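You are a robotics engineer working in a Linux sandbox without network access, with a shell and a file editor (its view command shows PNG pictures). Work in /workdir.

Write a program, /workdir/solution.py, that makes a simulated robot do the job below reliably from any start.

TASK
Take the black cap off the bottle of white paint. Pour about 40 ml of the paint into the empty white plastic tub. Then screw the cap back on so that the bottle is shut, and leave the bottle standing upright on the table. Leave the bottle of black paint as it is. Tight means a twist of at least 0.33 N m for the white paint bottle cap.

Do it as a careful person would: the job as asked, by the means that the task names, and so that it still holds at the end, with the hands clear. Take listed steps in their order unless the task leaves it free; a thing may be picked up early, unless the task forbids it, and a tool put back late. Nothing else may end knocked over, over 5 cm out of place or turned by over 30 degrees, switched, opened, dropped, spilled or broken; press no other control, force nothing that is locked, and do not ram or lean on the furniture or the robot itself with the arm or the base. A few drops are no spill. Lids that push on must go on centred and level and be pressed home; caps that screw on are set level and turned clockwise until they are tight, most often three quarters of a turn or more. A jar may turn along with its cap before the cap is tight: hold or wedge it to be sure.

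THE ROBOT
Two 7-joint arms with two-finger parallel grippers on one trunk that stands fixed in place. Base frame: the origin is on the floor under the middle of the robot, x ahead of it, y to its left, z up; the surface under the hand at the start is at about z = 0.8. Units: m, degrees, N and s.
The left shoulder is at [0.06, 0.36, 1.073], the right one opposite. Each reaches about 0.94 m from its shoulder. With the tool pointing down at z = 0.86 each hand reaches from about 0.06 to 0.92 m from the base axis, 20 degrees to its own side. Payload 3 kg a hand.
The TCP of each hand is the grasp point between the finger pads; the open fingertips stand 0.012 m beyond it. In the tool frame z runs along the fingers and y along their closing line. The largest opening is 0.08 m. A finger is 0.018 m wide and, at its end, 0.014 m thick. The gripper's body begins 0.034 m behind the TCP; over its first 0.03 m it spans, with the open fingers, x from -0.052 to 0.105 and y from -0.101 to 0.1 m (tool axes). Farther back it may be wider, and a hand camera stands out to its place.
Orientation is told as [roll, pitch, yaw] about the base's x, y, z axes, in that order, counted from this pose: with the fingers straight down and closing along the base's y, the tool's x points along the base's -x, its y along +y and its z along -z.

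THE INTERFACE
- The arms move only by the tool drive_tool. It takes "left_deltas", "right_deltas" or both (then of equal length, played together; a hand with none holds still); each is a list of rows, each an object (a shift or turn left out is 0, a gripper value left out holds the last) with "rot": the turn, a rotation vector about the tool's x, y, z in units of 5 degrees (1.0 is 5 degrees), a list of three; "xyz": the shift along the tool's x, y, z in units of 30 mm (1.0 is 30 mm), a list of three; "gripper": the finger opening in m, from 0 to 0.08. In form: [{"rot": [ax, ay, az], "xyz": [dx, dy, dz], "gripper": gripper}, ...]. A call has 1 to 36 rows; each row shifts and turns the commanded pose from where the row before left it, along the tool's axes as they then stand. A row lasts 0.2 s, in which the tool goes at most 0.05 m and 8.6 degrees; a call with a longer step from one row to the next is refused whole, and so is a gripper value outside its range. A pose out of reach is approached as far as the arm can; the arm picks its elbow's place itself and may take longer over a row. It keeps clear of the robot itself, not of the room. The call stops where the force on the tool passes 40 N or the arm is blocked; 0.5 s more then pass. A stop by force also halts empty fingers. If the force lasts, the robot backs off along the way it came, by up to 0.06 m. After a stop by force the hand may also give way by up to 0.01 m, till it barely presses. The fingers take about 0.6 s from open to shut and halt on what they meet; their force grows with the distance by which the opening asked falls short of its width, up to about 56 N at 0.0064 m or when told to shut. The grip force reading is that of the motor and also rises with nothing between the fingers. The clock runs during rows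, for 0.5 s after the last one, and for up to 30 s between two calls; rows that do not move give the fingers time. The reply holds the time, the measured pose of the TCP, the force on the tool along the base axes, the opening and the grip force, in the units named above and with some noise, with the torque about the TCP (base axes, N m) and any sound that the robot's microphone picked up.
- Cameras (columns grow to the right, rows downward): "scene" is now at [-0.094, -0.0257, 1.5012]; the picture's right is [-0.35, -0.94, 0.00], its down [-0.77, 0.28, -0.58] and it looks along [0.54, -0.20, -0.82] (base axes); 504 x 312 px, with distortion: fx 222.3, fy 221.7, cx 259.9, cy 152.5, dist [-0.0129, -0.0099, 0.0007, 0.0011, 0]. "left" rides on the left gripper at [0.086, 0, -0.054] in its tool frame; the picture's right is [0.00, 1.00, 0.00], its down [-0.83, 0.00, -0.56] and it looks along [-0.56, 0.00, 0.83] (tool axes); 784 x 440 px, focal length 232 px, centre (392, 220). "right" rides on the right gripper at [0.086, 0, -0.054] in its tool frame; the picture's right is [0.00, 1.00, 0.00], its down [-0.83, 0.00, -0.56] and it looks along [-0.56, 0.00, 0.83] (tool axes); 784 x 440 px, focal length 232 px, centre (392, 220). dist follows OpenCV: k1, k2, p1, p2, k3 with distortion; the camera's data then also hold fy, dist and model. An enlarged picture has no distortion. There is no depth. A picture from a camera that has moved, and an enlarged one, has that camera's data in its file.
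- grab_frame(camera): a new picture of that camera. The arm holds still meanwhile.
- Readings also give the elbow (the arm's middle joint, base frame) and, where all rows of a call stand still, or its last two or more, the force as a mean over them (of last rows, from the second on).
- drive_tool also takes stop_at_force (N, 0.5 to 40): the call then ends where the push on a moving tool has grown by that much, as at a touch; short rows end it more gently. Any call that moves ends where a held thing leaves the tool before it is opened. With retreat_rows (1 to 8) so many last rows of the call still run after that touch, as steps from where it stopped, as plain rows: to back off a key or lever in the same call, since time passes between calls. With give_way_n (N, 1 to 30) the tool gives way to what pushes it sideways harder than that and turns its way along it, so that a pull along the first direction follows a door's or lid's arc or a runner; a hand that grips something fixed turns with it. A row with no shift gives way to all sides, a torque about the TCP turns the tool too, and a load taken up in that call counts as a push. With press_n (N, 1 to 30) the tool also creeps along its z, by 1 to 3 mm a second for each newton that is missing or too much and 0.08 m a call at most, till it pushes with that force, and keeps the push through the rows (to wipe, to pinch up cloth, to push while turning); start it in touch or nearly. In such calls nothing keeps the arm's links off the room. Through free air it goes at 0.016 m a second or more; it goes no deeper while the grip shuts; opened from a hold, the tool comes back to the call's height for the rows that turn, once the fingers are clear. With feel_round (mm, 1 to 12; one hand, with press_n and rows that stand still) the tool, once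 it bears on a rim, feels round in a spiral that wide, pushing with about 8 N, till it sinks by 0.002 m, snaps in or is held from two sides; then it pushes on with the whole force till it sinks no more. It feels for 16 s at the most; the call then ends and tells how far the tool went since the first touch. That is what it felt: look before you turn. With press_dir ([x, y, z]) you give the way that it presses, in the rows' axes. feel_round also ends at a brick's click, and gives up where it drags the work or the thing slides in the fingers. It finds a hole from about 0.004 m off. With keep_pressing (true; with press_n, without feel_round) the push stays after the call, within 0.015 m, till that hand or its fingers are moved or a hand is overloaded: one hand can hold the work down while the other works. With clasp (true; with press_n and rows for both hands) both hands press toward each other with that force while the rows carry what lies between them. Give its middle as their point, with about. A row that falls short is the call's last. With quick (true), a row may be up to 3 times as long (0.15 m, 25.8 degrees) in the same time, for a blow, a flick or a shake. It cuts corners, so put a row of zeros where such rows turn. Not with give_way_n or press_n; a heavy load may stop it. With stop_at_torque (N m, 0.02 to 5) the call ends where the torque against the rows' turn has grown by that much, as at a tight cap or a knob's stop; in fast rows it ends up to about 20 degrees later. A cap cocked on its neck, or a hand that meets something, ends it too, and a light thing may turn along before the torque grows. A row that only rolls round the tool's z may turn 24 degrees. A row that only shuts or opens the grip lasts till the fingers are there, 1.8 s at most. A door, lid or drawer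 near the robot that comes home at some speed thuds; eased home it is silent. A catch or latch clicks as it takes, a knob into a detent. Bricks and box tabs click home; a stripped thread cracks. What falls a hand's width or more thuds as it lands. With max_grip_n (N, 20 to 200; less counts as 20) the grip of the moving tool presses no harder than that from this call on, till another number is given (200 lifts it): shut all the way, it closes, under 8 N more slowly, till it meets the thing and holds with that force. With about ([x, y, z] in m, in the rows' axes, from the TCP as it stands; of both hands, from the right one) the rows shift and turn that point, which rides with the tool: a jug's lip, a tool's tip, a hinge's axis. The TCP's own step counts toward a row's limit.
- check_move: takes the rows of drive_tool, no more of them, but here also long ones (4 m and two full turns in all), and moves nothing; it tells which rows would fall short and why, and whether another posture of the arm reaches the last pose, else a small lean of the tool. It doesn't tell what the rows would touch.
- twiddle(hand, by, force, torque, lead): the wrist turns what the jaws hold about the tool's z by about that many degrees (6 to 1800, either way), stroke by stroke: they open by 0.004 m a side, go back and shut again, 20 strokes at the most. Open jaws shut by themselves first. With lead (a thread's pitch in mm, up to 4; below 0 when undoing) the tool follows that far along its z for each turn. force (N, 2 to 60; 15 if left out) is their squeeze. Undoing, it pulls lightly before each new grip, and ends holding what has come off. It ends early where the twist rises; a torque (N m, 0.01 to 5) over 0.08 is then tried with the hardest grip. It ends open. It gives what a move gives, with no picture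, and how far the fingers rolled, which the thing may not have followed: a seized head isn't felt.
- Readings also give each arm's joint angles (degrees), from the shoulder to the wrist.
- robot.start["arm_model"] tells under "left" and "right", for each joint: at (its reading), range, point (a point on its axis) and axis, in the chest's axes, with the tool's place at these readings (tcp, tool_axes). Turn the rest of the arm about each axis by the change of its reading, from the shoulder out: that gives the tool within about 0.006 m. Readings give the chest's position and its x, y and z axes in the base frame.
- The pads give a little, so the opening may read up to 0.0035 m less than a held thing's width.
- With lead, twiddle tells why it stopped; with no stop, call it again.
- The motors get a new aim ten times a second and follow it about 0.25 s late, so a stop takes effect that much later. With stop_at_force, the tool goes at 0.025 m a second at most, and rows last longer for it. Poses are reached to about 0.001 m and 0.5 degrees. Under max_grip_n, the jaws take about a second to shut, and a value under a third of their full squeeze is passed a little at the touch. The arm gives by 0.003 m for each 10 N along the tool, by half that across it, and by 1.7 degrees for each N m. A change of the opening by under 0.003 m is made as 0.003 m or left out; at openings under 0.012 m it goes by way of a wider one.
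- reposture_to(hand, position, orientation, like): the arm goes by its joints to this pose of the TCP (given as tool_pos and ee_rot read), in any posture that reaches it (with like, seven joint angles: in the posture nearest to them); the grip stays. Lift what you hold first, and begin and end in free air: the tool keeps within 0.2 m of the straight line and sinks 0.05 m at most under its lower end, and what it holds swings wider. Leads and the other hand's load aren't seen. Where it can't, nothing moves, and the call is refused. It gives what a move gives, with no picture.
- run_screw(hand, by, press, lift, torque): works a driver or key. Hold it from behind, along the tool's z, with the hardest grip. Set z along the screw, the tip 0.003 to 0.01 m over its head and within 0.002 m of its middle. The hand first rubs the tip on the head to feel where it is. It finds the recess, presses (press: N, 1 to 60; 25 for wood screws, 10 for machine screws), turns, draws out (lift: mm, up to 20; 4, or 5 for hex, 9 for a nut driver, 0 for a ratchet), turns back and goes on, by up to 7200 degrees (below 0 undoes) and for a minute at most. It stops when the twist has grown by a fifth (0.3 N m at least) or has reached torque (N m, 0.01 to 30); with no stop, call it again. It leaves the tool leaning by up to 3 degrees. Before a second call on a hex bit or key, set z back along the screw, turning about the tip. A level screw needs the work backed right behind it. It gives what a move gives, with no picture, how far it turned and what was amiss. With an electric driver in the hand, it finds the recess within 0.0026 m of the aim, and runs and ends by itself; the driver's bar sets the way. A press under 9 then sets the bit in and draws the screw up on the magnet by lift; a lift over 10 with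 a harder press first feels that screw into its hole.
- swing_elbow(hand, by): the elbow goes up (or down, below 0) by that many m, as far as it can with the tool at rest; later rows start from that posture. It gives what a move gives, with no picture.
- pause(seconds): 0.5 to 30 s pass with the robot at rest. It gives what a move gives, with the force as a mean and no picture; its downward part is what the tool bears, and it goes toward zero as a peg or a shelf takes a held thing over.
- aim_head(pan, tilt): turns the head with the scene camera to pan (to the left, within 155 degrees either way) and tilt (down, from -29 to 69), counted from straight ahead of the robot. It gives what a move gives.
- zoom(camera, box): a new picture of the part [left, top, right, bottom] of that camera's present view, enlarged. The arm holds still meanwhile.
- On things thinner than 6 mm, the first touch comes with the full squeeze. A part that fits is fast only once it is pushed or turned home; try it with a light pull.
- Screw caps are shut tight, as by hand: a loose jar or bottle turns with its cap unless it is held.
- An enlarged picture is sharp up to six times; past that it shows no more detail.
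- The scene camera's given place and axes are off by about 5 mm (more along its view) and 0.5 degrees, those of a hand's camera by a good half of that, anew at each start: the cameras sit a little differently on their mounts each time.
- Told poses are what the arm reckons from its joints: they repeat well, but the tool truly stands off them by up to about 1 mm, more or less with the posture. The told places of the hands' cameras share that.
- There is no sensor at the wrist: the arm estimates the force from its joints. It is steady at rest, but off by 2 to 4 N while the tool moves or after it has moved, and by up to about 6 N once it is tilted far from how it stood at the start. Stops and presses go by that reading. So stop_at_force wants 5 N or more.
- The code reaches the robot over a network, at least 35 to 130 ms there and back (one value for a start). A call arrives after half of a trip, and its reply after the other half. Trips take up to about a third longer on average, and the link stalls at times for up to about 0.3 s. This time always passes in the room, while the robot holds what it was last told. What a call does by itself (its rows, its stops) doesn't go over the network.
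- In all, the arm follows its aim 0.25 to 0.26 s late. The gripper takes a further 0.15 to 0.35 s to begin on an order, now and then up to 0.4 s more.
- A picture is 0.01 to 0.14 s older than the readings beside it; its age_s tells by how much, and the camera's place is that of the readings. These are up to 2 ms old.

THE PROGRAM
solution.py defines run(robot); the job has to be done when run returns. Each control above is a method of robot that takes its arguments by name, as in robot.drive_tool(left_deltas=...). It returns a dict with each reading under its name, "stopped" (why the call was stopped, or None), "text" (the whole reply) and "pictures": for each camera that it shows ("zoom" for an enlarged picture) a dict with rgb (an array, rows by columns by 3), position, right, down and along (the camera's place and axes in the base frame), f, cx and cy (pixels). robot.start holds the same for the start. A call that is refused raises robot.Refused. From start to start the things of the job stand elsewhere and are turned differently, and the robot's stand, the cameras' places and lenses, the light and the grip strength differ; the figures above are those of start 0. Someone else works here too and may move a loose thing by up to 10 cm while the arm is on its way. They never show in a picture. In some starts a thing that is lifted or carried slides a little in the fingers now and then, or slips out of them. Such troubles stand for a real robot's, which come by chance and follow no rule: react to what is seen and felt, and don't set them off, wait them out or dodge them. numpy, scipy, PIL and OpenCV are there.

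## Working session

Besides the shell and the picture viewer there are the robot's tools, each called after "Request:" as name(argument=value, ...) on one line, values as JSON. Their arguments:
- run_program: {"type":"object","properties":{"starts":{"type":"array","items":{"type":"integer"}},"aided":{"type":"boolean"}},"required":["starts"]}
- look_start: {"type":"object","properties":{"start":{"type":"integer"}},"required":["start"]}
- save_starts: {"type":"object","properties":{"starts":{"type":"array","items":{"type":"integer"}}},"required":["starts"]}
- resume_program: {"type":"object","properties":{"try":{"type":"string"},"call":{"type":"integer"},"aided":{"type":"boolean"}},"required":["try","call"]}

Start 0 reads:
time_s: 0.0
left_tool_pos: [0.6468, 0.1749, 1.1447]
left_ee_rot: [0.0, 0.0, 0.0]
left_contact_force: [0.0, 0.0, 0.0]
left_torque: [0.0, 0.0, 0.0]
left_gripper_width: 0.0799
left_grasp_force: 0.1
left_joint angles: [13.1, 9.8, 4.8, 95.1, -0.8, 75.2, 18.0]
left_elbow: [0.19, 0.3229, 1.37]
right_tool_pos: [0.4807, -0.182, 1.1999]
right_ee_rot: [-0.1, 0.0, 0.0]
right_contact_force: [0.0, 0.0, 0.0]
right_torque: [0.0, 0.0, 0.0]
right_gripper_width: 0.0799
right_grasp_force: 0.0
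right_joint angles: [12.0, -19.1, 9.3, 119.7, 3.0, 79.2, 20.3]
right_elbow: [0.0311, -0.352, 1.398]
chest position: [-0.0001, 0.0001, 1.0731]
chest axes: [[1.0, -0.0002, 0.0], [0.0002, 1.0, 0.0], [0.0, 0.0, 1.0]]
head pan, tilt: [-20.2, 54.6]
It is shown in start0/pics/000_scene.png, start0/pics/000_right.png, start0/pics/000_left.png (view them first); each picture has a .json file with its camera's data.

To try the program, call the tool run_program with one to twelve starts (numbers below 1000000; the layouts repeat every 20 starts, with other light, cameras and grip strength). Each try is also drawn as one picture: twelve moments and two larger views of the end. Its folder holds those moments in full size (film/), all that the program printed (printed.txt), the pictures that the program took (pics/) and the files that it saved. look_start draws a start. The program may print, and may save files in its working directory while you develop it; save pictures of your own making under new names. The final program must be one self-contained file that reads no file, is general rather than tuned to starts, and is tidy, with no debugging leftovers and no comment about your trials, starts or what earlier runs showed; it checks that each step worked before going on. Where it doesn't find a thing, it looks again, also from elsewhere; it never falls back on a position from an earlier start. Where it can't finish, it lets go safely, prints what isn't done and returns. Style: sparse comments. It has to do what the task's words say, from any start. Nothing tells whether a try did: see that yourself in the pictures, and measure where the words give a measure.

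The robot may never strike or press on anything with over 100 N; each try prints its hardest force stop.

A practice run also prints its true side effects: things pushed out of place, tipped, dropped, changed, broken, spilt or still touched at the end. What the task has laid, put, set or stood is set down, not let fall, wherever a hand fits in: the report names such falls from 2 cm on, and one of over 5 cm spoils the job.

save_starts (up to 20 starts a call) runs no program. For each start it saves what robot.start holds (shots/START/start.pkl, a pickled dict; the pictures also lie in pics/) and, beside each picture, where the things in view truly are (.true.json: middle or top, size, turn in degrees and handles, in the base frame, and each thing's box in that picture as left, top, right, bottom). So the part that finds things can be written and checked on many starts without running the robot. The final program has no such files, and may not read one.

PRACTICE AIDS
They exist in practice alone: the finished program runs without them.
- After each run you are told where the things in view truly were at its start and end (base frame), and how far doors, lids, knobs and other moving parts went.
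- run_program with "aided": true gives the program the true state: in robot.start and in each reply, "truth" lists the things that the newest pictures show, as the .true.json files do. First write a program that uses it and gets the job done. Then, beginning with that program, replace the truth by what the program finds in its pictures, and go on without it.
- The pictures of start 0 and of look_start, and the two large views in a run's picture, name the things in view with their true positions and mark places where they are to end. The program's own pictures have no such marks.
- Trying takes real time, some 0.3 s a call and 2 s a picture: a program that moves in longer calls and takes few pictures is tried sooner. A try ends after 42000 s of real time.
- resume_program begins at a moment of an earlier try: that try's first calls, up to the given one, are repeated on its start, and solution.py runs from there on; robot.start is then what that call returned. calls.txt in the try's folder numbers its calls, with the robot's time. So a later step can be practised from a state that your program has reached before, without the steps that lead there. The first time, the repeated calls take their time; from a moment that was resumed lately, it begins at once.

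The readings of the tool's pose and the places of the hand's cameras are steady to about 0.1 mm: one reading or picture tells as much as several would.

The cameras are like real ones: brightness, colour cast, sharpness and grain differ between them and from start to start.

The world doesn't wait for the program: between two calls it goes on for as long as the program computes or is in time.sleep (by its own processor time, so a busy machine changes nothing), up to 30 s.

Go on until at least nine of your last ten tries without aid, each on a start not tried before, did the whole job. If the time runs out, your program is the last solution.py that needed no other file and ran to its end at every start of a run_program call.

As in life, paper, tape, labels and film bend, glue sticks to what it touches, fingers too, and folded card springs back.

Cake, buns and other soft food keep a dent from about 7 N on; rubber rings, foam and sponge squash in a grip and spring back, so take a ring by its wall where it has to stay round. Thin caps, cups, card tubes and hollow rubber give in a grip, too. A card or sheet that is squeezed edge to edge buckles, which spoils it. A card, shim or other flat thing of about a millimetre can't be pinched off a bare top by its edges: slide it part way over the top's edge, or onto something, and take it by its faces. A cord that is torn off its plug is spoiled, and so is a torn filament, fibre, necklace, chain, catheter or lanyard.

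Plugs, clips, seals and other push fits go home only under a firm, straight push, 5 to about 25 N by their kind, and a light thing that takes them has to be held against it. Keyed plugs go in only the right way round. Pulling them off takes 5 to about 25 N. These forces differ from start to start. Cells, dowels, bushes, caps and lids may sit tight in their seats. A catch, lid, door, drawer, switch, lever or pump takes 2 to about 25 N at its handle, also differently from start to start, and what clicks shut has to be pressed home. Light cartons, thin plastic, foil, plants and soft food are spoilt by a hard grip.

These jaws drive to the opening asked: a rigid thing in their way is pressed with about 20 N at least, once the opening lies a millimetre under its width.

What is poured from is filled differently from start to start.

```bash
cd /workdir; ls -laR . | head -50; cat start0/pics/*.json; nproc; python3 -c "import cv2, scipy, numpy; print(cv2.__version__, scipy.__version__, numpy.__version__)"
```

```text
.:
total 16
drwxr-xr-x  4 agent agent 4096 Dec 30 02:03 .
drwxr-xr-x 22 root  root  4096 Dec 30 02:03 ..
drwxr-xr-x  2 agent agent 4096 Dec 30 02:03 pics
drwxr-xr-x  3 agent agent 4096 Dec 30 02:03 start0

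./pics:
total 8
drwxr-xr-x 2 agent agent 4096 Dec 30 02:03 .
drwxr-xr-x 4 agent agent 4096 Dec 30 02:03 ..

./start0:
total 12
drwxr-xr-x 3 agent agent 4096 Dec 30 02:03 .
drwxr-xr-x 4 agent agent 4096 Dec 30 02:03 ..
drwxr-xr-x 2 agent agent 4096 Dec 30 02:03 pics

./start0/pics:
total 1132
drwxr-xr-x 2 agent agent   4096 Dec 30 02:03 .
drwxr-xr-x 3 agent agent   4096 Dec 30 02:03 ..
-rw-r--r-- 1 agent agent    195 Jan  1  1970 000_left.json
-rw-r--r-- 1 agent agent 388748 Jan  1  1970 000_left.png
-rw-r--r-- 1 agent agent    196 Jan  1  1970 000_right.json
-rw-r--r-- 1 agent agent 509839 Jan  1  1970 000_right.png
-rw-r--r-- 1 agent agent    279 Jan  1  1970 000_scene.json
-rw-r--r-- 1 agent agent 234426 Jan  1  1970 000_scene.png
{"position": [0.5608, 0.1749, 1.1988], "right": [0.0019, 1.0, 0.0011], "down": [0.8272, -0.0022, 0.5619], "along": [0.5619, -0.0001, -0.8272], "f": 231.7, "cx": 392.0, "cy": 220.0, "age_s": 0.03}{"position": [0.3939, -0.1825, 1.2549], "right": [0.002, 1.0, 0.0001], "down": [0.8273, -0.0017, 0.5618], "along": [0.5618, -0.0011, -0.8273], "f": 231.7, "cx": 392.0, "cy": 220.0, "age_s": 0.031}{"position": [-0.094, -0.0257, 1.5012], "right": [-0.3452, -0.9385, 0.0], "down": [-0.7651, 0.2814, -0.5791], "along": [0.5435, -0.1999, -0.8152], "f": 222.3, "cx": 259.9, "cy": 152.5, "fy": 221.7, "dist": [-0.0129, -0.0099, 0.0007, 0.0011, 0], "model": "radial", "age_s": 0.029}2
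4.12.0 1.16.1 2.3.5
```

View /workdir/start0/pics/000_scene.png

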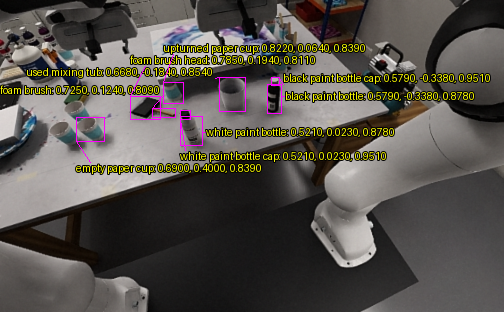

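View /workdir/start0/pics/000_right.png

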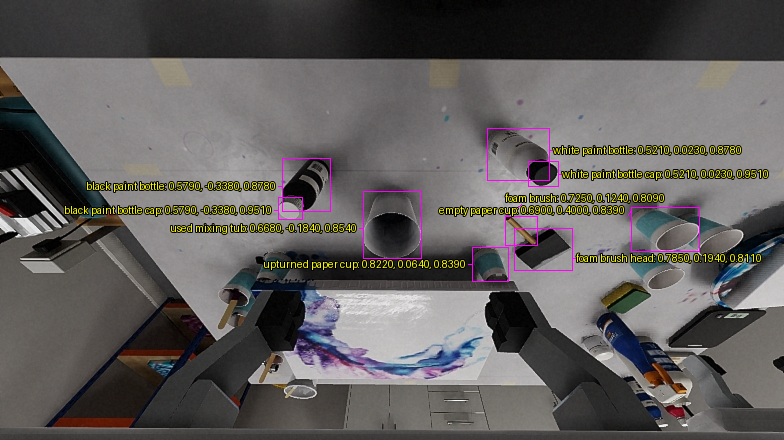

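View /workdir/start0/pics/000_left.png

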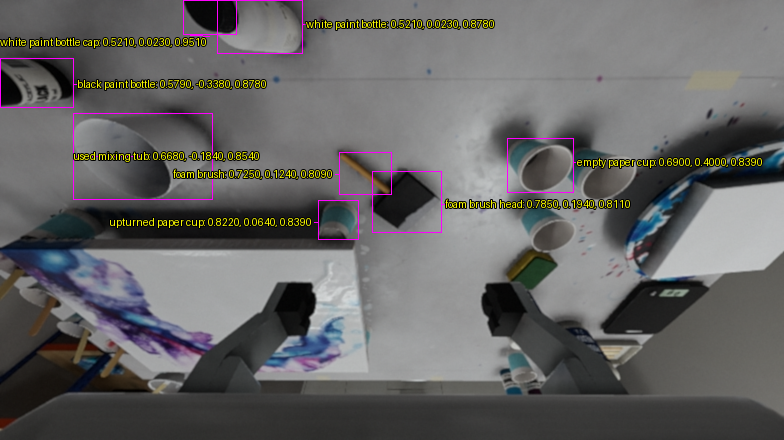

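Request:
save_starts(starts=[0,1,2,3,4,5,6,7,8,9,10,11,12,13,14,15,16,17,18,19])

```text
shots/0: start.pkl, pics/000_scene.true.json, pics/000_right.true.json, pics/000_left.true.json
shots/1: start.pkl, pics/000_scene.true.json, pics/000_right.true.json, pics/000_left.true.json
shots/2: start.pkl, pics/000_scene.true.json, pics/000_right.true.json, pics/000_left.true.json
shots/3: start.pkl, pics/000_scene.true.json, pics/000_right.true.json, pics/000_left.true.json
shots/4: start.pkl, pics/000_scene.true.json, pics/000_right.true.json, pics/000_left.true.json
shots/5: start.pkl, pics/000_scene.true.json, pics/000_right.true.json, pics/000_left.true.json
shots/6: start.pkl, pics/000_scene.true.json, pics/000_right.true.json, pics/000_left.true.json
shots/7: start.pkl, pics/000_scene.true.json, pics/000_right.true.json, pics/000_left.true.json
shots/8: start.pkl, pics/000_scene.true.json, pics/000_right.true.json, pics/000_left.true.json
shots/9: start.pkl, pics/000_scene.true.json, pics/000_right.true.json, pics/000_left.true.json
shots/10: start.pkl, pics/000_scene.true.json, pics/000_right.true.json, pics/000_left.true.json
shots/11: start.pkl, pics/000_scene.true.json, pics/000_right.true.json, pics/000_left.true.json
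shots/12: start.pkl, pics/000_scene.true.json, pics/000_right.true.json, pics/000_left.true.json
shots/13: start.pkl, pics/000_scene.true.json, pics/000_right.true.json, pics/000_left.true.json
shots/14: start.pkl, pics/000_scene.true.json, pics/000_right.true.json, pics/000_left.true.json
shots/15: start.pkl, pics/000_scene.true.json, pics/000_right.true.json, pics/000_left.true.json
shots/16: start.pkl, pics/000_scene.true.json, pics/000_right.true.json, pics/000_left.true.json
shots/17: start.pkl, pics/000_scene.true.json, pics/000_right.true.json, pics/000_left.true.json
shots/18: start.pkl, pics/000_scene.true.json, pics/000_right.true.json, pics/000_left.true.json
shots/19: start.pkl, pics/000_scene.true.json, pics/000_right.true.json, pics/000_left.true.json
```

```bash
cd /workdir; ls shots/0 shots/0/pics; cat shots/0/pics/000_scene.true.json; echo; python3 -c "
import pickle
d=pickle.load(open('shots/0/start.pkl','rb'))
for k,v in d.items():
    if k=='pictures':
        for c,p in v.items(): print(c,{a:(b.shape if hasattr(b,'shape') and a=='rgb' else b) for a,b in p.items()})
    else: print(k,':',v)
"
```

```text
shots/0:
pics
start.pkl

shots/0/pics:
000_left.json
000_left.png
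000_left.true.json
000_right.json
000_right.png
000_right.true.json
000_scene.json
000_scene.png
000_scene.true.json
{"time_s": 0.0, "things": [{"name": "white paint bottle", "centre": [0.521, 0.023, 0.878], "size": [0.052, 0.052, 0.156], "yaw": -103.0, "tilt": 0, "foot_top_z": [0.8, 0.956], "box": [180, 116, 202, 145]}, {"name": "used mixing tub", "centre": [0.668, -0.184, 0.854], "size": [0.11, 0.107, 0.108], "yaw": 22.0, "tilt": 0, "foot_top_z": [0.8, 0.908], "box": [219, 77, 245, 111]}, {"name": "black paint bottle", "centre": [0.579, -0.338, 0.878], "size": [0.052, 0.052, 0.156], "yaw": 132.0, "tilt": 0, "foot_top_z": [0.8, 0.956], "box": [267, 84, 281, 113]}, {"name": "white paint bottle cap", "centre": [0.521, 0.023, 0.951], "size": [0.031, 0.031, 0.016], "yaw": -103.0, "tilt": 0, "foot_top_z": [0.943, 0.959], "box": [180, 110, 190, 119]}, {"name": "black paint bottle cap", "centre": [0.579, -0.338, 0.951], "size": [0.031, 0.031, 0.016], "yaw": 132.0, "tilt": 0, "foot_top_z": [0.943, 0.959], "box": [271, 77, 279, 85]}, {"name": "foam brush", "centre": [0.725, 0.124, 0.809], "size": [0.107, 0.014, 0.014], "yaw": -130.0, "tilt": 2, "foot_top_z": [0.8, 0.817], "box": [152, 108, 175, 117]}, {"name": "foam brush head", "centre": [0.785, 0.194, 0.811], "corners": [[0.845, 0.209, 0.811], [0.79, 0.256, 0.811], [0.722, 0.198, 0.81], [0.799, 0.133, 0.81]], "top_z": 0.821, "box": [130, 96, 160, 119]}, {"name": "upturned paper cup", "centre": [0.822, 0.064, 0.839], "size": [0.07, 0.069, 0.078], "yaw": 87.0, "tilt": 180, "foot_top_z": [0.8, 0.878], "box": [163, 82, 183, 103]}, {"name": "empty paper cup", "centre": [0.69, 0.4, 0.839], "size": [0.07, 0.069, 0.078], "yaw": -90.0, "tilt": 0, "foot_top_z": [0.8, 0.878], "box": [76, 117, 104, 141]}]}
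stopped : None
text : time_s: 0.0
left_tool_pos: [0.6468, 0.1749, 1.1447]
left_ee_rot: [0.0, 0.0, 0.0]
left_contact_force: [0.0, 0.0, 0.0]
left_torque: [0.0, 0.0, 0.0]
left_gripper_width: 0.0799
left_grasp_force: 0.1
left_joint angles: [13.1, 9.8, 4.8, 95.1, -0.8, 75.2, 18.0]
left_elbow: [0.19, 0.3229, 1.37]
right_tool_pos: [0.4807, -0.182, 1.1999]
right_ee_rot: [-0.1, 0.0, 0.0]
right_contact_force: [0.0, 0.0, 0.0]
right_torque: [0.0, 0.0, 0.0]
right_gripper_width: 0.0799
right_grasp_force: 0.0
right_joint angles: [12.0, -19.1, 9.3, 119.7, 3.0, 79.2, 20.3]
right_elbow: [0.0311, -0.352, 1.398]
chest position: [-0.0001, 0.0001, 1.0731]
chest axes: [[1.0, -0.0002, 0.0], [0.0002, 1.0, 0.0], [0.0, 0.0, 1.0]]
head pan, tilt: [-20.2, 54.6]
time_s : 0.0
left_tool_pos : [0.6468, 0.1749, 1.1447]
left_ee_rot : [0.0, 0.0, 0.0]
left_contact_force : [0.0, 0.0, 0.0]
left_torque : [0.0, 0.0, 0.0]
left_gripper_width : 0.0799
left_grasp_force : 0.1
left_joint angles : [13.1, 9.8, 4.8, 95.1, -0.8, 75.2, 18.0]
left_elbow : [0.19, 0.3229, 1.37]
right_tool_pos : [0.4807, -0.182, 1.1999]
right_ee_rot : [-0.1, 0.0, 0.0]
right_contact_force : [0.0, 0.0, 0.0]
right_torque : [0.0, 0.0, 0.0]
right_gripper_width : 0.0799
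right_grasp_force : 0.0
right_joint angles : [12.0, -19.1, 9.3, 119.7, 3.0, 79.2, 20.3]
right_elbow : [0.0311, -0.352, 1.398]
chest position : [-0.0001, 0.0001, 1.0731]
chest axes : [[1.0, -0.0002, 0.0], [0.0002, 1.0, 0.0], [0.0, 0.0, 1.0]]
head pan, tilt : [-20.2, 54.6]
scene {'position': array([-0.094 , -0.0257,  1.5012]), 'right': array([-0.3452, -0.9385,  0.    ]), 'down': array([-0.7651,  0.2814, -0.5791]), 'along': array([ 0.5435, -0.1999, -0.8152]), 'f': 222.3, 'cx': 259.9, 'cy': 152.5, 'fy': 221.7, 'dist': array([-0.0129, -0.0099,  0.0007,  0.0011,  0.    ]), 'model': 'radial', 'age_s': 0.029, 'rgb': (312, 504, 3)}
right {'position': array([ 0.3939, -0.1825,  1.2549]), 'right': array([2.e-03, 1.e+00, 1.e-04]), 'down': array([ 0.8273, -0.0017,  0.5618]), 'along': array([ 0.5618, -0.0011, -0.8273]), 'f': 231.7, 'cx': 392.0, 'cy': 220.0, 'age_s': 0.031, 'rgb': (440, 784, 3)}
left {'position': array([0.5608, 0.1749, 1.1988]), 'right': array([0.0019, 1.    , 0.0011]), 'down': array([ 0.8272, -0.0022,  0.5619]), 'along': array([ 5.619e-01, -1.000e-04, -8.272e-01]), 'f': 231.7, 'cx': 392.0, 'cy': 220.0, 'age_s': 0.03, 'rgb': (440, 784, 3)}
arm_model : {'left': {'at': [13.09, 9.82, 4.82, 95.08, -0.83, 75.16, 18.05], 'range': [[-164.0, 164.0], [-99.0, 99.0], [-164.0, 164.0], [6.0, 174.0], [-164.0, 164.0], [-33.0, 179.0], [-209.0, 119.0]], 'point': [[0.06, 0.36, 0.0], [0.06, 0.36, 0.0], [0.1125, 0.3478, 0.3114], [0.1898, 0.3227, 0.2974], [0.5632, 0.2023, 0.2786], [0.5632, 0.2023, 0.2786], [0.6468, 0.175, 0.1715]], 'axis': [[0.0, 0.0, -1.0], [0.2264, 0.974, 0.0], [-0.1661, 0.0386, -0.9854], [0.3063, 0.9518, -0.0143], [-0.9189, 0.2995, 0.2565], [0.3098, 0.9508, -0.0003], [0.0005, 0.0002, 1.0]], 'slides': [False, False, False, False, False, False, False], 'tcp': [0.6468, 0.175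, 0.0715], 'tool_axes': [[-1.0, 0.0, 0.0005], [0.0001, 1.0, -0.0002], [-0.0005, -0.0002, -1.0]]}, 'right': {'at': [12.02, -19.08, 9.34, 119.7, 3.05, 79.22, 20.27], 'range': [[-164.0, 164.0], [-99.0, 99.0], [-164.0, 164.0], [6.0, 174.0], [-164.0, 164.0], [-33.0, 179.0], [-209.0, 119.0]], 'point': [[0.06, -0.36, 0.0], [0.06, -0.36, 0.0], [-0.041, -0.3815, 0.2986], [0.0314, -0.3524, 0.3253], [0.3982, -0.2122, 0.3339], [0.3982, -0.2122, 0.3339], [0.4807, -0.1818, 0.2268]], 'axis': [[0.0, 0.0, 1.0], [-0.2082, 0.9781, 0.0], [-0.3197, -0.068, 0.9451], [-0.3555, 0.9332, -0.0531], [0.9213, 0.3403, -0.1881], [-0.3466, 0.938, -0.0008], [-0.0007, -0.0011, -1.0]], 'slides': [False, False, False, False, False, False, False], 'tcp': [0.4806, -0.1819, 0.1268], 'tool_axes': [[-1.0, -0.0001, 0.0007], [-0.0001, 1.0, -0.0011], [-0.0007, -0.0011, -1.0]]}}
```

```bash
cd /workdir; python3 -c "
import pickle,json,numpy as np
for s in range(20):
    d=pickle.load(open(f'shots/{s}/start.pkl','rb'))
    T={}
    for c in ['scene','left','right']:
        for t in json.load(open(f'shots/{s}/pics/000_{c}.true.json'))['things']: T[t['name']]=t
    print(s,d['left_tool_pos'],d['left_ee_rot'],d['right_tool_pos'],d['right_ee_rot'],d['head pan, tilt'],d['chest position'], d['pictures']['scene']['f'], d['pictures']['left']['f'])
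    for n,t in T.items(): print('    ',n,t.get('centre'),t.get('size'),t.get('yaw'),t.get('foot_top_z'))
"
python3 -c "
from PIL import Image
for k in range(4):
  im=Image.new('RGB',(504*3,312*2))
  for i in range(6):
    s=k*6+i
    if s<20: im.paste(Image.open(f'shots/{s}/pics/000_scene.png'),((i%3)*504,(i//3)*312))
  im.save(f'/tmp/m{k}.png')
"
```

```text
0 [0.6468, 0.1749, 1.1447] [0.0, 0.0, 0.0] [0.4807, -0.182, 1.1999] [-0.1, 0.0, 0.0] [-20.2, 54.6] [-0.0001, 0.0001, 1.0731] 222.3 231.7
     white paint bottle [0.521, 0.023, 0.878] [0.052, 0.052, 0.156] -103.0 [0.8, 0.956]
     used mixing tub [0.668, -0.184, 0.854] [0.11, 0.107, 0.108] 22.0 [0.8, 0.908]
     black paint bottle [0.579, -0.338, 0.878] [0.052, 0.052, 0.156] 132.0 [0.8, 0.956]
     white paint bottle cap [0.521, 0.023, 0.951] [0.031, 0.031, 0.016] -103.0 [0.943, 0.959]
     black paint bottle cap [0.579, -0.338, 0.951] [0.031, 0.031, 0.016] 132.0 [0.943, 0.959]
     foam brush [0.725, 0.124, 0.809] [0.107, 0.014, 0.014] -130.0 [0.8, 0.817]
     foam brush head [0.785, 0.194, 0.811] None None None
     upturned paper cup [0.822, 0.064, 0.839] [0.07, 0.069, 0.078] 87.0 [0.8, 0.878]
     empty paper cup [0.69, 0.4, 0.839] [0.07, 0.069, 0.078] -90.0 [0.8, 0.878]
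1 [0.5386, 0.1055, 1.1773] [0.0, 0.0, 0.1] [0.5885, -0.335, 1.1423] [0.0, 0.0, -0.1] [-30.7, 42.6] [-0.0002, 0.0, 1.0731] 253.8 231.7
     white paint bottle [0.489, 0.005, 0.878] [0.052, 0.052, 0.156] 114.0 [0.8, 0.956]
     used mixing tub [0.731, -0.328, 0.854] [0.11, 0.107, 0.108] -84.0 [0.8, 0.908]
     black paint bottle [0.453, -0.538, 0.878] [0.052, 0.052, 0.156] -39.0 [0.8, 0.956]
     white paint bottle cap [0.489, 0.005, 0.951] [0.031, 0.031, 0.016] 114.0 [0.943, 0.959]
     black paint bottle cap [0.453, -0.538, 0.951] [0.031, 0.031, 0.016] -39.0 [0.943, 0.959]
     foam brush [0.725, 0.074, 0.809] [0.107, 0.014, 0.014] -130.0 [0.8, 0.817]
     upturned paper cup [0.822, 0.014, 0.839] [0.07, 0.069, 0.078] 87.0 [0.8, 0.878]
     foam brush head [0.785, 0.144, 0.811] None None None
     empty paper cup [0.69, 0.35, 0.839] [0.07, 0.069, 0.078] -90.0 [0.8, 0.878]
2 [0.5376, 0.198, 1.2477] [0.0, 0.0, 0.0] [0.6494, -0.1737, 1.1704] [0.0, 0.0, 0.0] [-20.5, 49.0] [0.0, -0.0002, 1.073] 262.6 231.7
     white paint bottle [0.473, 0.059, 0.878] [0.052, 0.052, 0.156] -21.0 [0.8, 0.956]
     used mixing tub [0.496, -0.091, 0.854] [0.11, 0.107, 0.108] 36.0 [0.8, 0.908]
     black paint bottle [0.626, -0.29, 0.878] [0.052, 0.052, 0.156] -166.0 [0.8, 0.956]
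     black paint bottle cap [0.626, -0.29, 0.951] [0.031, 0.031, 0.016] -166.0 [0.943, 0.959]
     white paint bottle cap [0.473, 0.059, 0.951] [0.031, 0.031, 0.016] -21.0 [0.943, 0.959]
     upturned paper cup [0.822, 0.064, 0.839] [0.07, 0.069, 0.078] 87.0 [0.8, 0.878]
3 [0.5202, 0.2258, 1.155] [0.0, 0.0, 0.0] [0.5666, -0.1232, 1.2217] [0.0, 0.0, 0.0] [-9.1, 37.0] [-0.0, -0.0001, 1.0731] 219.3 231.7
     white paint bottle [0.57, 0.134, 0.878] [0.052, 0.052, 0.156] 5.0 [0.8, 0.956]
     used mixing tub [0.541, -0.166, 0.854] [0.11, 0.107, 0.108] -50.0 [0.8, 0.908]
     black paint bottle [0.467, -0.414, 0.878] [0.052, 0.052, 0.156] -164.0 [0.8, 0.956]
     white paint bottle cap [0.57, 0.134, 0.951] [0.031, 0.031, 0.016] 5.0 [0.943, 0.959]
     black paint bottle cap [0.467, -0.414, 0.951] [0.031, 0.031, 0.016] -164.0 [0.943, 0.959]
     empty paper cup [0.74, 0.4, 0.839] [0.07, 0.069, 0.078] -90.0 [0.8, 0.878]
     foam brush [0.775, 0.124, 0.809] [0.107, 0.014, 0.014] -130.0 [0.8, 0.817]
4 [0.6052, 0.1498, 1.1911] [0.0, 0.1, -0.1] [0.6136, -0.2953, 1.1633] [0.0, 0.0, 0.0] [-31.6, 39.8] [-0.0001, -0.0001, 1.0728] 242.0 231.7
     white paint bottle [0.563, -0.017, 0.878] [0.052, 0.052, 0.156] -154.0 [0.8, 0.956]
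     used mixing tub [0.517, -0.166, 0.854] [0.11, 0.107, 0.108] -34.0 [0.8, 0.908]
     black paint bottle [0.501, -0.502, 0.878] [0.052, 0.052, 0.156] -58.0 [0.8, 0.956]
     white paint bottle cap [0.563, -0.017, 0.951] [0.031, 0.031, 0.016] -154.0 [0.943, 0.959]
     black paint bottle cap [0.501, -0.502, 0.951] [0.031, 0.031, 0.016] -58.0 [0.943, 0.959]
     foam brush [0.775, 0.074, 0.809] [0.107, 0.014, 0.014] -130.0 [0.8, 0.817]
     empty paper cup [0.74, 0.35, 0.839] [0.07, 0.069, 0.078] -90.0 [0.8, 0.878]
     foam brush head [0.835, 0.144, 0.811] None None None
5 [0.6112, 0.3241, 1.165] [0.1, 0.0, -0.1] [0.6358, -0.2668, 1.1506] [0.0, -0.1, 0.0] [-5.2, 34.4] [0.0001, 0.0001, 1.0731] 244.1 231.7
     white paint bottle [0.537, 0.088, 0.878] [0.052, 0.052, 0.156] -44.0 [0.8, 0.956]
     used mixing tub [0.565, -0.225, 0.854] [0.11, 0.107, 0.108] 122.0 [0.8, 0.908]
     black paint bottle [0.631, -0.713, 0.878] [0.052, 0.052, 0.156] 34.0 [0.8, 0.956]
     white paint bottle cap [0.537, 0.088, 0.951] [0.031, 0.031, 0.016] -44.0 [0.943, 0.959]
     empty paper cup [0.815, 0.36, 0.839] [0.07, 0.069, 0.078] 50.0 [0.8, 0.878]
     upturned paper cup [0.822, -0.036, 0.839] [0.07, 0.069, 0.078] 87.0 [0.8, 0.878]
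6 [0.4921, 0.3836, 1.1669] [0.0, 0.0, -0.1] [0.6309, -0.0805, 1.2215] [0.0, 0.0, 0.0] [9.6, 40.2] [-0.0, 0.0, 1.0729] 234.3 231.7
     white paint bottle [0.673, 0.252, 0.878] [0.052, 0.052, 0.156] 10.0 [0.8, 0.956]
     used mixing tub [0.557, -0.089, 0.854] [0.11, 0.107, 0.108] -28.0 [0.8, 0.908]
     black paint bottle [0.512, -0.294, 0.878] [0.052, 0.052, 0.156] 93.0 [0.8, 0.956]
     white paint bottle cap [0.673, 0.252, 0.951] [0.031, 0.031, 0.016] 10.0 [0.943, 0.959]
     black paint bottle cap [0.512, -0.294, 0.951] [0.031, 0.031, 0.016] 93.0 [0.943, 0.959]
     empty paper cup [0.755, 0.45, 0.839] [0.07, 0.069, 0.078] -20.0 [0.8, 0.878]
7 [0.4738, 0.3427, 1.1774] [0.0, 0.0, 0.0] [0.642, -0.1507, 1.2082] [-0.1, 0.0, 0.0] [-8.8, 47.1] [-0.0001, -0.0, 1.073] 223.6 231.7
     white paint bottle [0.602, 0.28, 0.878] [0.052, 0.052, 0.156] 139.0 [0.8, 0.956]
     used mixing tub [0.689, -0.152, 0.854] [0.11, 0.107, 0.108] -87.0 [0.8, 0.908]
     black paint bottle [0.69, -0.313, 0.878] [0.052, 0.052, 0.156] -115.0 [0.8, 0.956]
     white paint bottle cap [0.602, 0.28, 0.951] [0.031, 0.031, 0.016] 139.0 [0.943, 0.959]
     black paint bottle cap [0.69, -0.313, 0.951] [0.031, 0.031, 0.016] -115.0 [0.943, 0.959]
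     empty paper cup [0.74, 0.35, 0.839] [0.07, 0.069, 0.078] -90.0 [0.8, 0.878]
8 [0.5435, 0.0805, 1.1918] [0.0, 0.1, 0.0] [0.4524, -0.453, 1.1418] [0.0, 0.0, 0.0] [-39.0, 41.3] [0.0001, 0.0001, 1.073] 221.8 231.7
     white paint bottle [0.368, -0.131, 0.878] [0.052, 0.052, 0.156] 156.0 [0.8, 0.956]
     used mixing tub [0.541, -0.163, 0.854] [0.11, 0.107, 0.108] 112.0 [0.8, 0.908]
     black paint bottle [0.511, -0.489, 0.878] [0.052, 0.052, 0.156] -37.0 [0.8, 0.956]
     black paint bottle cap [0.511, -0.489, 0.951] [0.031, 0.031, 0.016] -37.0 [0.943, 0.959]
     white paint bottle cap [0.368, -0.131, 0.951] [0.031, 0.031, 0.016] 156.0 [0.943, 0.959]
     foam brush [0.675, 0.024, 0.809] [0.107, 0.014, 0.014] -130.0 [0.8, 0.817]
     foam brush head [0.735, 0.094, 0.811] None None None
     empty paper cup [0.64, 0.3, 0.839] [0.07, 0.069, 0.078] -90.0 [0.8, 0.878]
     upturned paper cup [0.772, -0.036, 0.839] [0.07, 0.069, 0.078] 87.0 [0.8, 0.878]
9 [0.4855, 0.0171, 1.2195] [-0.1, 0.0, 0.1] [0.359, -0.3884, 1.1997] [-0.1, -0.1, 0.0] [-13.6, 37.3] [0.0001, -0.0, 1.0729] 231.8 231.7
     white paint bottle [0.452, -0.117, 0.878] [0.052, 0.052, 0.156] -44.0 [0.8, 0.956]
     used mixing tub [0.542, -0.315, 0.854] [0.11, 0.107, 0.108] -172.0 [0.8, 0.908]
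     black paint bottle [0.562, -0.676, 0.878] [0.052, 0.052, 0.156] 14.0 [0.8, 0.956]
     white paint bottle cap [0.452, -0.117, 0.951] [0.031, 0.031, 0.016] -45.0 [0.943, 0.959]
     black paint bottle cap [0.562, -0.676, 0.951] [0.031, 0.031, 0.016] 14.0 [0.943, 0.959]
10 [0.4408, 0.3165, 1.1715] [0.0, 0.0, 0.0] [0.5534, -0.1465, 1.2185] [0.0, 0.0, 0.0] [-5.5, 42.5] [0.0001, 0.0, 1.073] 223.0 231.7
     white paint bottle [0.603, 0.169, 0.878] [0.052, 0.052, 0.156] -17.0 [0.8, 0.956]
     used mixing tub [0.49, -0.114, 0.854] [0.11, 0.107, 0.108] 101.0 [0.8, 0.908]
     black paint bottle [0.576, -0.228, 0.878] [0.052, 0.052, 0.156] -100.0 [0.8, 0.956]
     black paint bottle cap [0.576, -0.228, 0.951] [0.031, 0.031, 0.016] -100.0 [0.943, 0.959]
     white paint bottle cap [0.603, 0.169, 0.951] [0.031, 0.031, 0.016] -17.0 [0.943, 0.959]
     empty paper cup [0.705, 0.45, 0.839] [0.07, 0.069, 0.078] -20.0 [0.8, 0.878]
11 [0.6133, 0.1065, 1.1397] [0.0, 0.0, 0.0] [0.491, -0.2857, 1.1478] [-0.1, 0.0, 0.1] [-35.4, 47.4] [-0.0, -0.0001, 1.073] 226.1 231.7
     white paint bottle [0.448, 0.015, 0.878] [0.052, 0.052, 0.156] -176.0 [0.8, 0.956]
     used mixing tub [0.533, -0.326, 0.854] [0.11, 0.107, 0.108] 40.0 [0.8, 0.908]
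     black paint bottle [0.527, -0.546, 0.878] [0.052, 0.052, 0.156] 87.0 [0.8, 0.956]
     white paint bottle cap [0.448, 0.015, 0.951] [0.031, 0.031, 0.016] -176.0 [0.943, 0.959]
     black paint bottle cap [0.527, -0.546, 0.951] [0.031, 0.031, 0.016] 87.0 [0.943, 0.959]
     foam brush [0.675, 0.024, 0.809] [0.107, 0.014, 0.014] -130.0 [0.8, 0.817]
     foam brush head [0.735, 0.094, 0.811] None None None
     empty paper cup [0.655, 0.4, 0.839] [0.07, 0.069, 0.078] -20.0 [0.8, 0.878]
     upturned paper cup [0.772, -0.036, 0.839] [0.07, 0.069, 0.078] 87.0 [0.8, 0.878]
12 [0.5396, 0.3016, 1.1474] [-0.1, -0.1, 0.1] [0.5934, -0.1876, 1.2292] [0.0, 0.1, 0.0] [-26.8, 42.3] [0.0001, 0.0, 1.0731] 227.8 231.7
     white paint bottle [0.463, 0.068, 0.878] [0.052, 0.052, 0.156] -141.0 [0.8, 0.956]
     used mixing tub [0.502, -0.057, 0.854] [0.11, 0.107, 0.108] 97.0 [0.8, 0.908]
     black paint bottle [0.632, -0.417, 0.878] [0.052, 0.052, 0.156] -90.0 [0.8, 0.956]
     white paint bottle cap [0.463, 0.068, 0.951] [0.031, 0.031, 0.016] -141.0 [0.943, 0.959]
     empty paper cup [0.815, 0.41, 0.839] [0.07, 0.069, 0.078] 50.0 [0.8, 0.878]
     black paint bottle cap [0.632, -0.417, 0.951] [0.031, 0.031, 0.016] -90.0 [0.943, 0.959]
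     foam brush head [0.785, 0.144, 0.811] None None None
     foam brush [0.725, 0.074, 0.809] [0.107, 0.014, 0.014] -130.0 [0.8, 0.817]
13 [0.5646, 0.1131, 1.1694] [0.0, 0.0, 0.0] [0.5346, -0.4198, 1.1932] [0.0, 0.0, 0.1] [-30.4, 55.1] [0.0, -0.0001, 1.073] 220.8 231.7
     white paint bottle [0.531, -0.051, 0.878] [0.052, 0.052, 0.156] -23.0 [0.8, 0.956]
     used mixing tub [0.553, -0.241, 0.854] [0.11, 0.107, 0.108] 167.0 [0.8, 0.908]
     black paint bottle [0.56, -0.36, 0.878] [0.052, 0.052, 0.156] -14.0 [0.8, 0.956]
     black paint bottle cap [0.56, -0.36, 0.951] [0.031, 0.031, 0.016] -14.0 [0.943, 0.959]
     white paint bottle cap [0.531, -0.051, 0.951] [0.031, 0.031, 0.016] -23.0 [0.943, 0.959]
     foam brush [0.725, 0.074, 0.809] [0.107, 0.014, 0.014] -130.0 [0.8, 0.817]
     foam brush head [0.785, 0.144, 0.811] None None None
     upturned paper cup [0.822, 0.014, 0.839] [0.07, 0.069, 0.078] 87.0 [0.8, 0.878]
     empty paper cup [0.69, 0.35, 0.839] [0.07, 0.069, 0.078] -90.0 [0.8, 0.878]
14 [0.6217, 0.3106, 1.2322] [0.0, 0.0, 0.0] [0.5496, -0.2232, 1.2283] [0.0, 0.0, 0.0] [-11.1, 44.1] [-0.0, -0.0001, 1.0731] 249.7 231.7
     white paint bottle [0.472, 0.169, 0.878] [0.052, 0.052, 0.156] -26.0 [0.8, 0.956]
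     used mixing tub [0.765, -0.326, 0.854] [0.11, 0.107, 0.108] 132.0 [0.8, 0.908]
     black paint bottle [0.639, -0.46, 0.878] [0.052, 0.052, 0.156] -17.0 [0.8, 0.956]
     white paint bottle cap [0.472, 0.169, 0.951] [0.031, 0.031, 0.016] -26.0 [0.943, 0.959]
     black paint bottle cap [0.639, -0.46, 0.951] [0.031, 0.031, 0.016] -17.0 [0.943, 0.959]
     empty paper cup [0.755, 0.45, 0.839] [0.07, 0.069, 0.078] -20.0 [0.8, 0.878]
15 [0.44, 0.2757, 1.2078] [0.0, 0.0, 0.0] [0.6698, -0.1659, 1.1802] [0.0, -0.1, 0.0] [-2.4, 32.7] [-0.0, 0.0001, 1.073] 264.6 231.7
     white paint bottle [0.635, 0.183, 0.878] [0.052, 0.052, 0.156] 89.0 [0.8, 0.956]
     used mixing tub [0.614, -0.163, 0.854] [0.11, 0.107, 0.108] 12.0 [0.8, 0.908]
     black paint bottle [0.619, -0.339, 0.878] [0.052, 0.052, 0.156] -81.0 [0.8, 0.956]
     black paint bottle cap [0.619, -0.339, 0.951] [0.031, 0.031, 0.016] -81.0 [0.943, 0.959]
     white paint bottle cap [0.635, 0.183, 0.951] [0.031, 0.031, 0.016] 89.0 [0.943, 0.959]
     upturned paper cup [0.822, 0.064, 0.839] [0.07, 0.069, 0.078] 87.0 [0.8, 0.878]
16 [0.5061, 0.3867, 1.2201] [0.0, 0.0, 0.0] [0.5308, -0.0961, 1.2068] [0.0, 0.0, 0.0] [-10.6, 40.2] [-0.0002, 0.0001, 1.073] 273.9 231.7
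     white paint bottle [0.593, 0.227, 0.878] [0.052, 0.052, 0.156] -69.0 [0.8, 0.956]
     used mixing tub [0.587, -0.27, 0.854] [0.11, 0.107, 0.108] -148.0 [0.8, 0.908]
     black paint bottle [0.661, -0.466, 0.878] [0.052, 0.052, 0.156] -165.0 [0.8, 0.956]
     white paint bottle cap [0.593, 0.227, 0.951] [0.031, 0.031, 0.016] -69.0 [0.943, 0.959]
17 [0.54, 0.2229, 1.248] [0.1, 0.0, 0.1] [0.5798, -0.2794, 1.1541] [0.0, 0.0, 0.0] [-32.9, 59.6] [-0.0, 0.0, 1.0731] 225.4 231.7
     white paint bottle [0.367, 0.039, 0.878] [0.052, 0.052, 0.156] 78.0 [0.8, 0.956]
     used mixing tub [0.506, -0.158, 0.854] [0.11, 0.107, 0.108] -90.0 [0.8, 0.908]
     black paint bottle [0.424, -0.474, 0.878] [0.052, 0.052, 0.156] 121.0 [0.8, 0.956]
     black paint bottle cap [0.424, -0.474, 0.951] [0.031, 0.031, 0.016] 120.0 [0.943, 0.959]
     white paint bottle cap [0.367, 0.039, 0.951] [0.031, 0.031, 0.016] 78.0 [0.943, 0.959]
     empty paper cup [0.64, 0.35, 0.839] [0.07, 0.069, 0.078] -90.0 [0.8, 0.878]
18 [0.5051, 0.3481, 1.2327] [-0.1, 0.0, 0.1] [0.5366, -0.0965, 1.1934] [0.0, 0.0, 0.0] [-19.7, 54.2] [0.0002, 0.0001, 1.0731] 220.3 231.7
     white paint bottle [0.361, 0.144, 0.878] [0.052, 0.052, 0.156] -177.0 [0.8, 0.956]
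     used mixing tub [0.56, -0.228, 0.854] [0.11, 0.107, 0.108] -95.0 [0.8, 0.908]
     black paint bottle [0.367, -0.377, 0.878] [0.052, 0.052, 0.156] 81.0 [0.8, 0.956]
     white paint bottle cap [0.361, 0.144, 0.951] [0.031, 0.031, 0.016] -177.0 [0.943, 0.959]
     black paint bottle cap [0.367, -0.377, 0.951] [0.031, 0.031, 0.016] 81.0 [0.943, 0.959]
     empty paper cup [0.64, 0.4, 0.839] [0.07, 0.069, 0.078] -90.0 [0.8, 0.878]
19 [0.5622, 0.353, 1.1773] [0.0, 0.0, 0.0] [0.6128, -0.1548, 1.1591] [0.0, -0.1, 0.0] [-16.9, 43.4] [-0.0002, -0.0, 1.0729] 248.1 231.7
     white paint bottle [0.572, 0.244, 0.878] [0.052, 0.052, 0.156] -5.0 [0.8, 0.956]
     used mixing tub [0.496, -0.249, 0.854] [0.11, 0.107, 0.108] -78.0 [0.8, 0.908]
     black paint bottle [0.603, -0.616, 0.878] [0.052, 0.052, 0.156] 55.0 [0.8, 0.956]
     white paint bottle cap [0.572, 0.244, 0.951] [0.031, 0.031, 0.016] -5.0 [0.943, 0.959]
     empty paper cup [0.815, 0.41, 0.839] [0.07, 0.069, 0.078] 50.0 [0.8, 0.878]
     upturned paper cup [0.822, 0.014, 0.839] [0.07, 0.069, 0.078] 87.0 [0.8, 0.878]
     foam brush [0.725, 0.074, 0.809] [0.107, 0.014, 0.014] -130.0 [0.8, 0.817]
```

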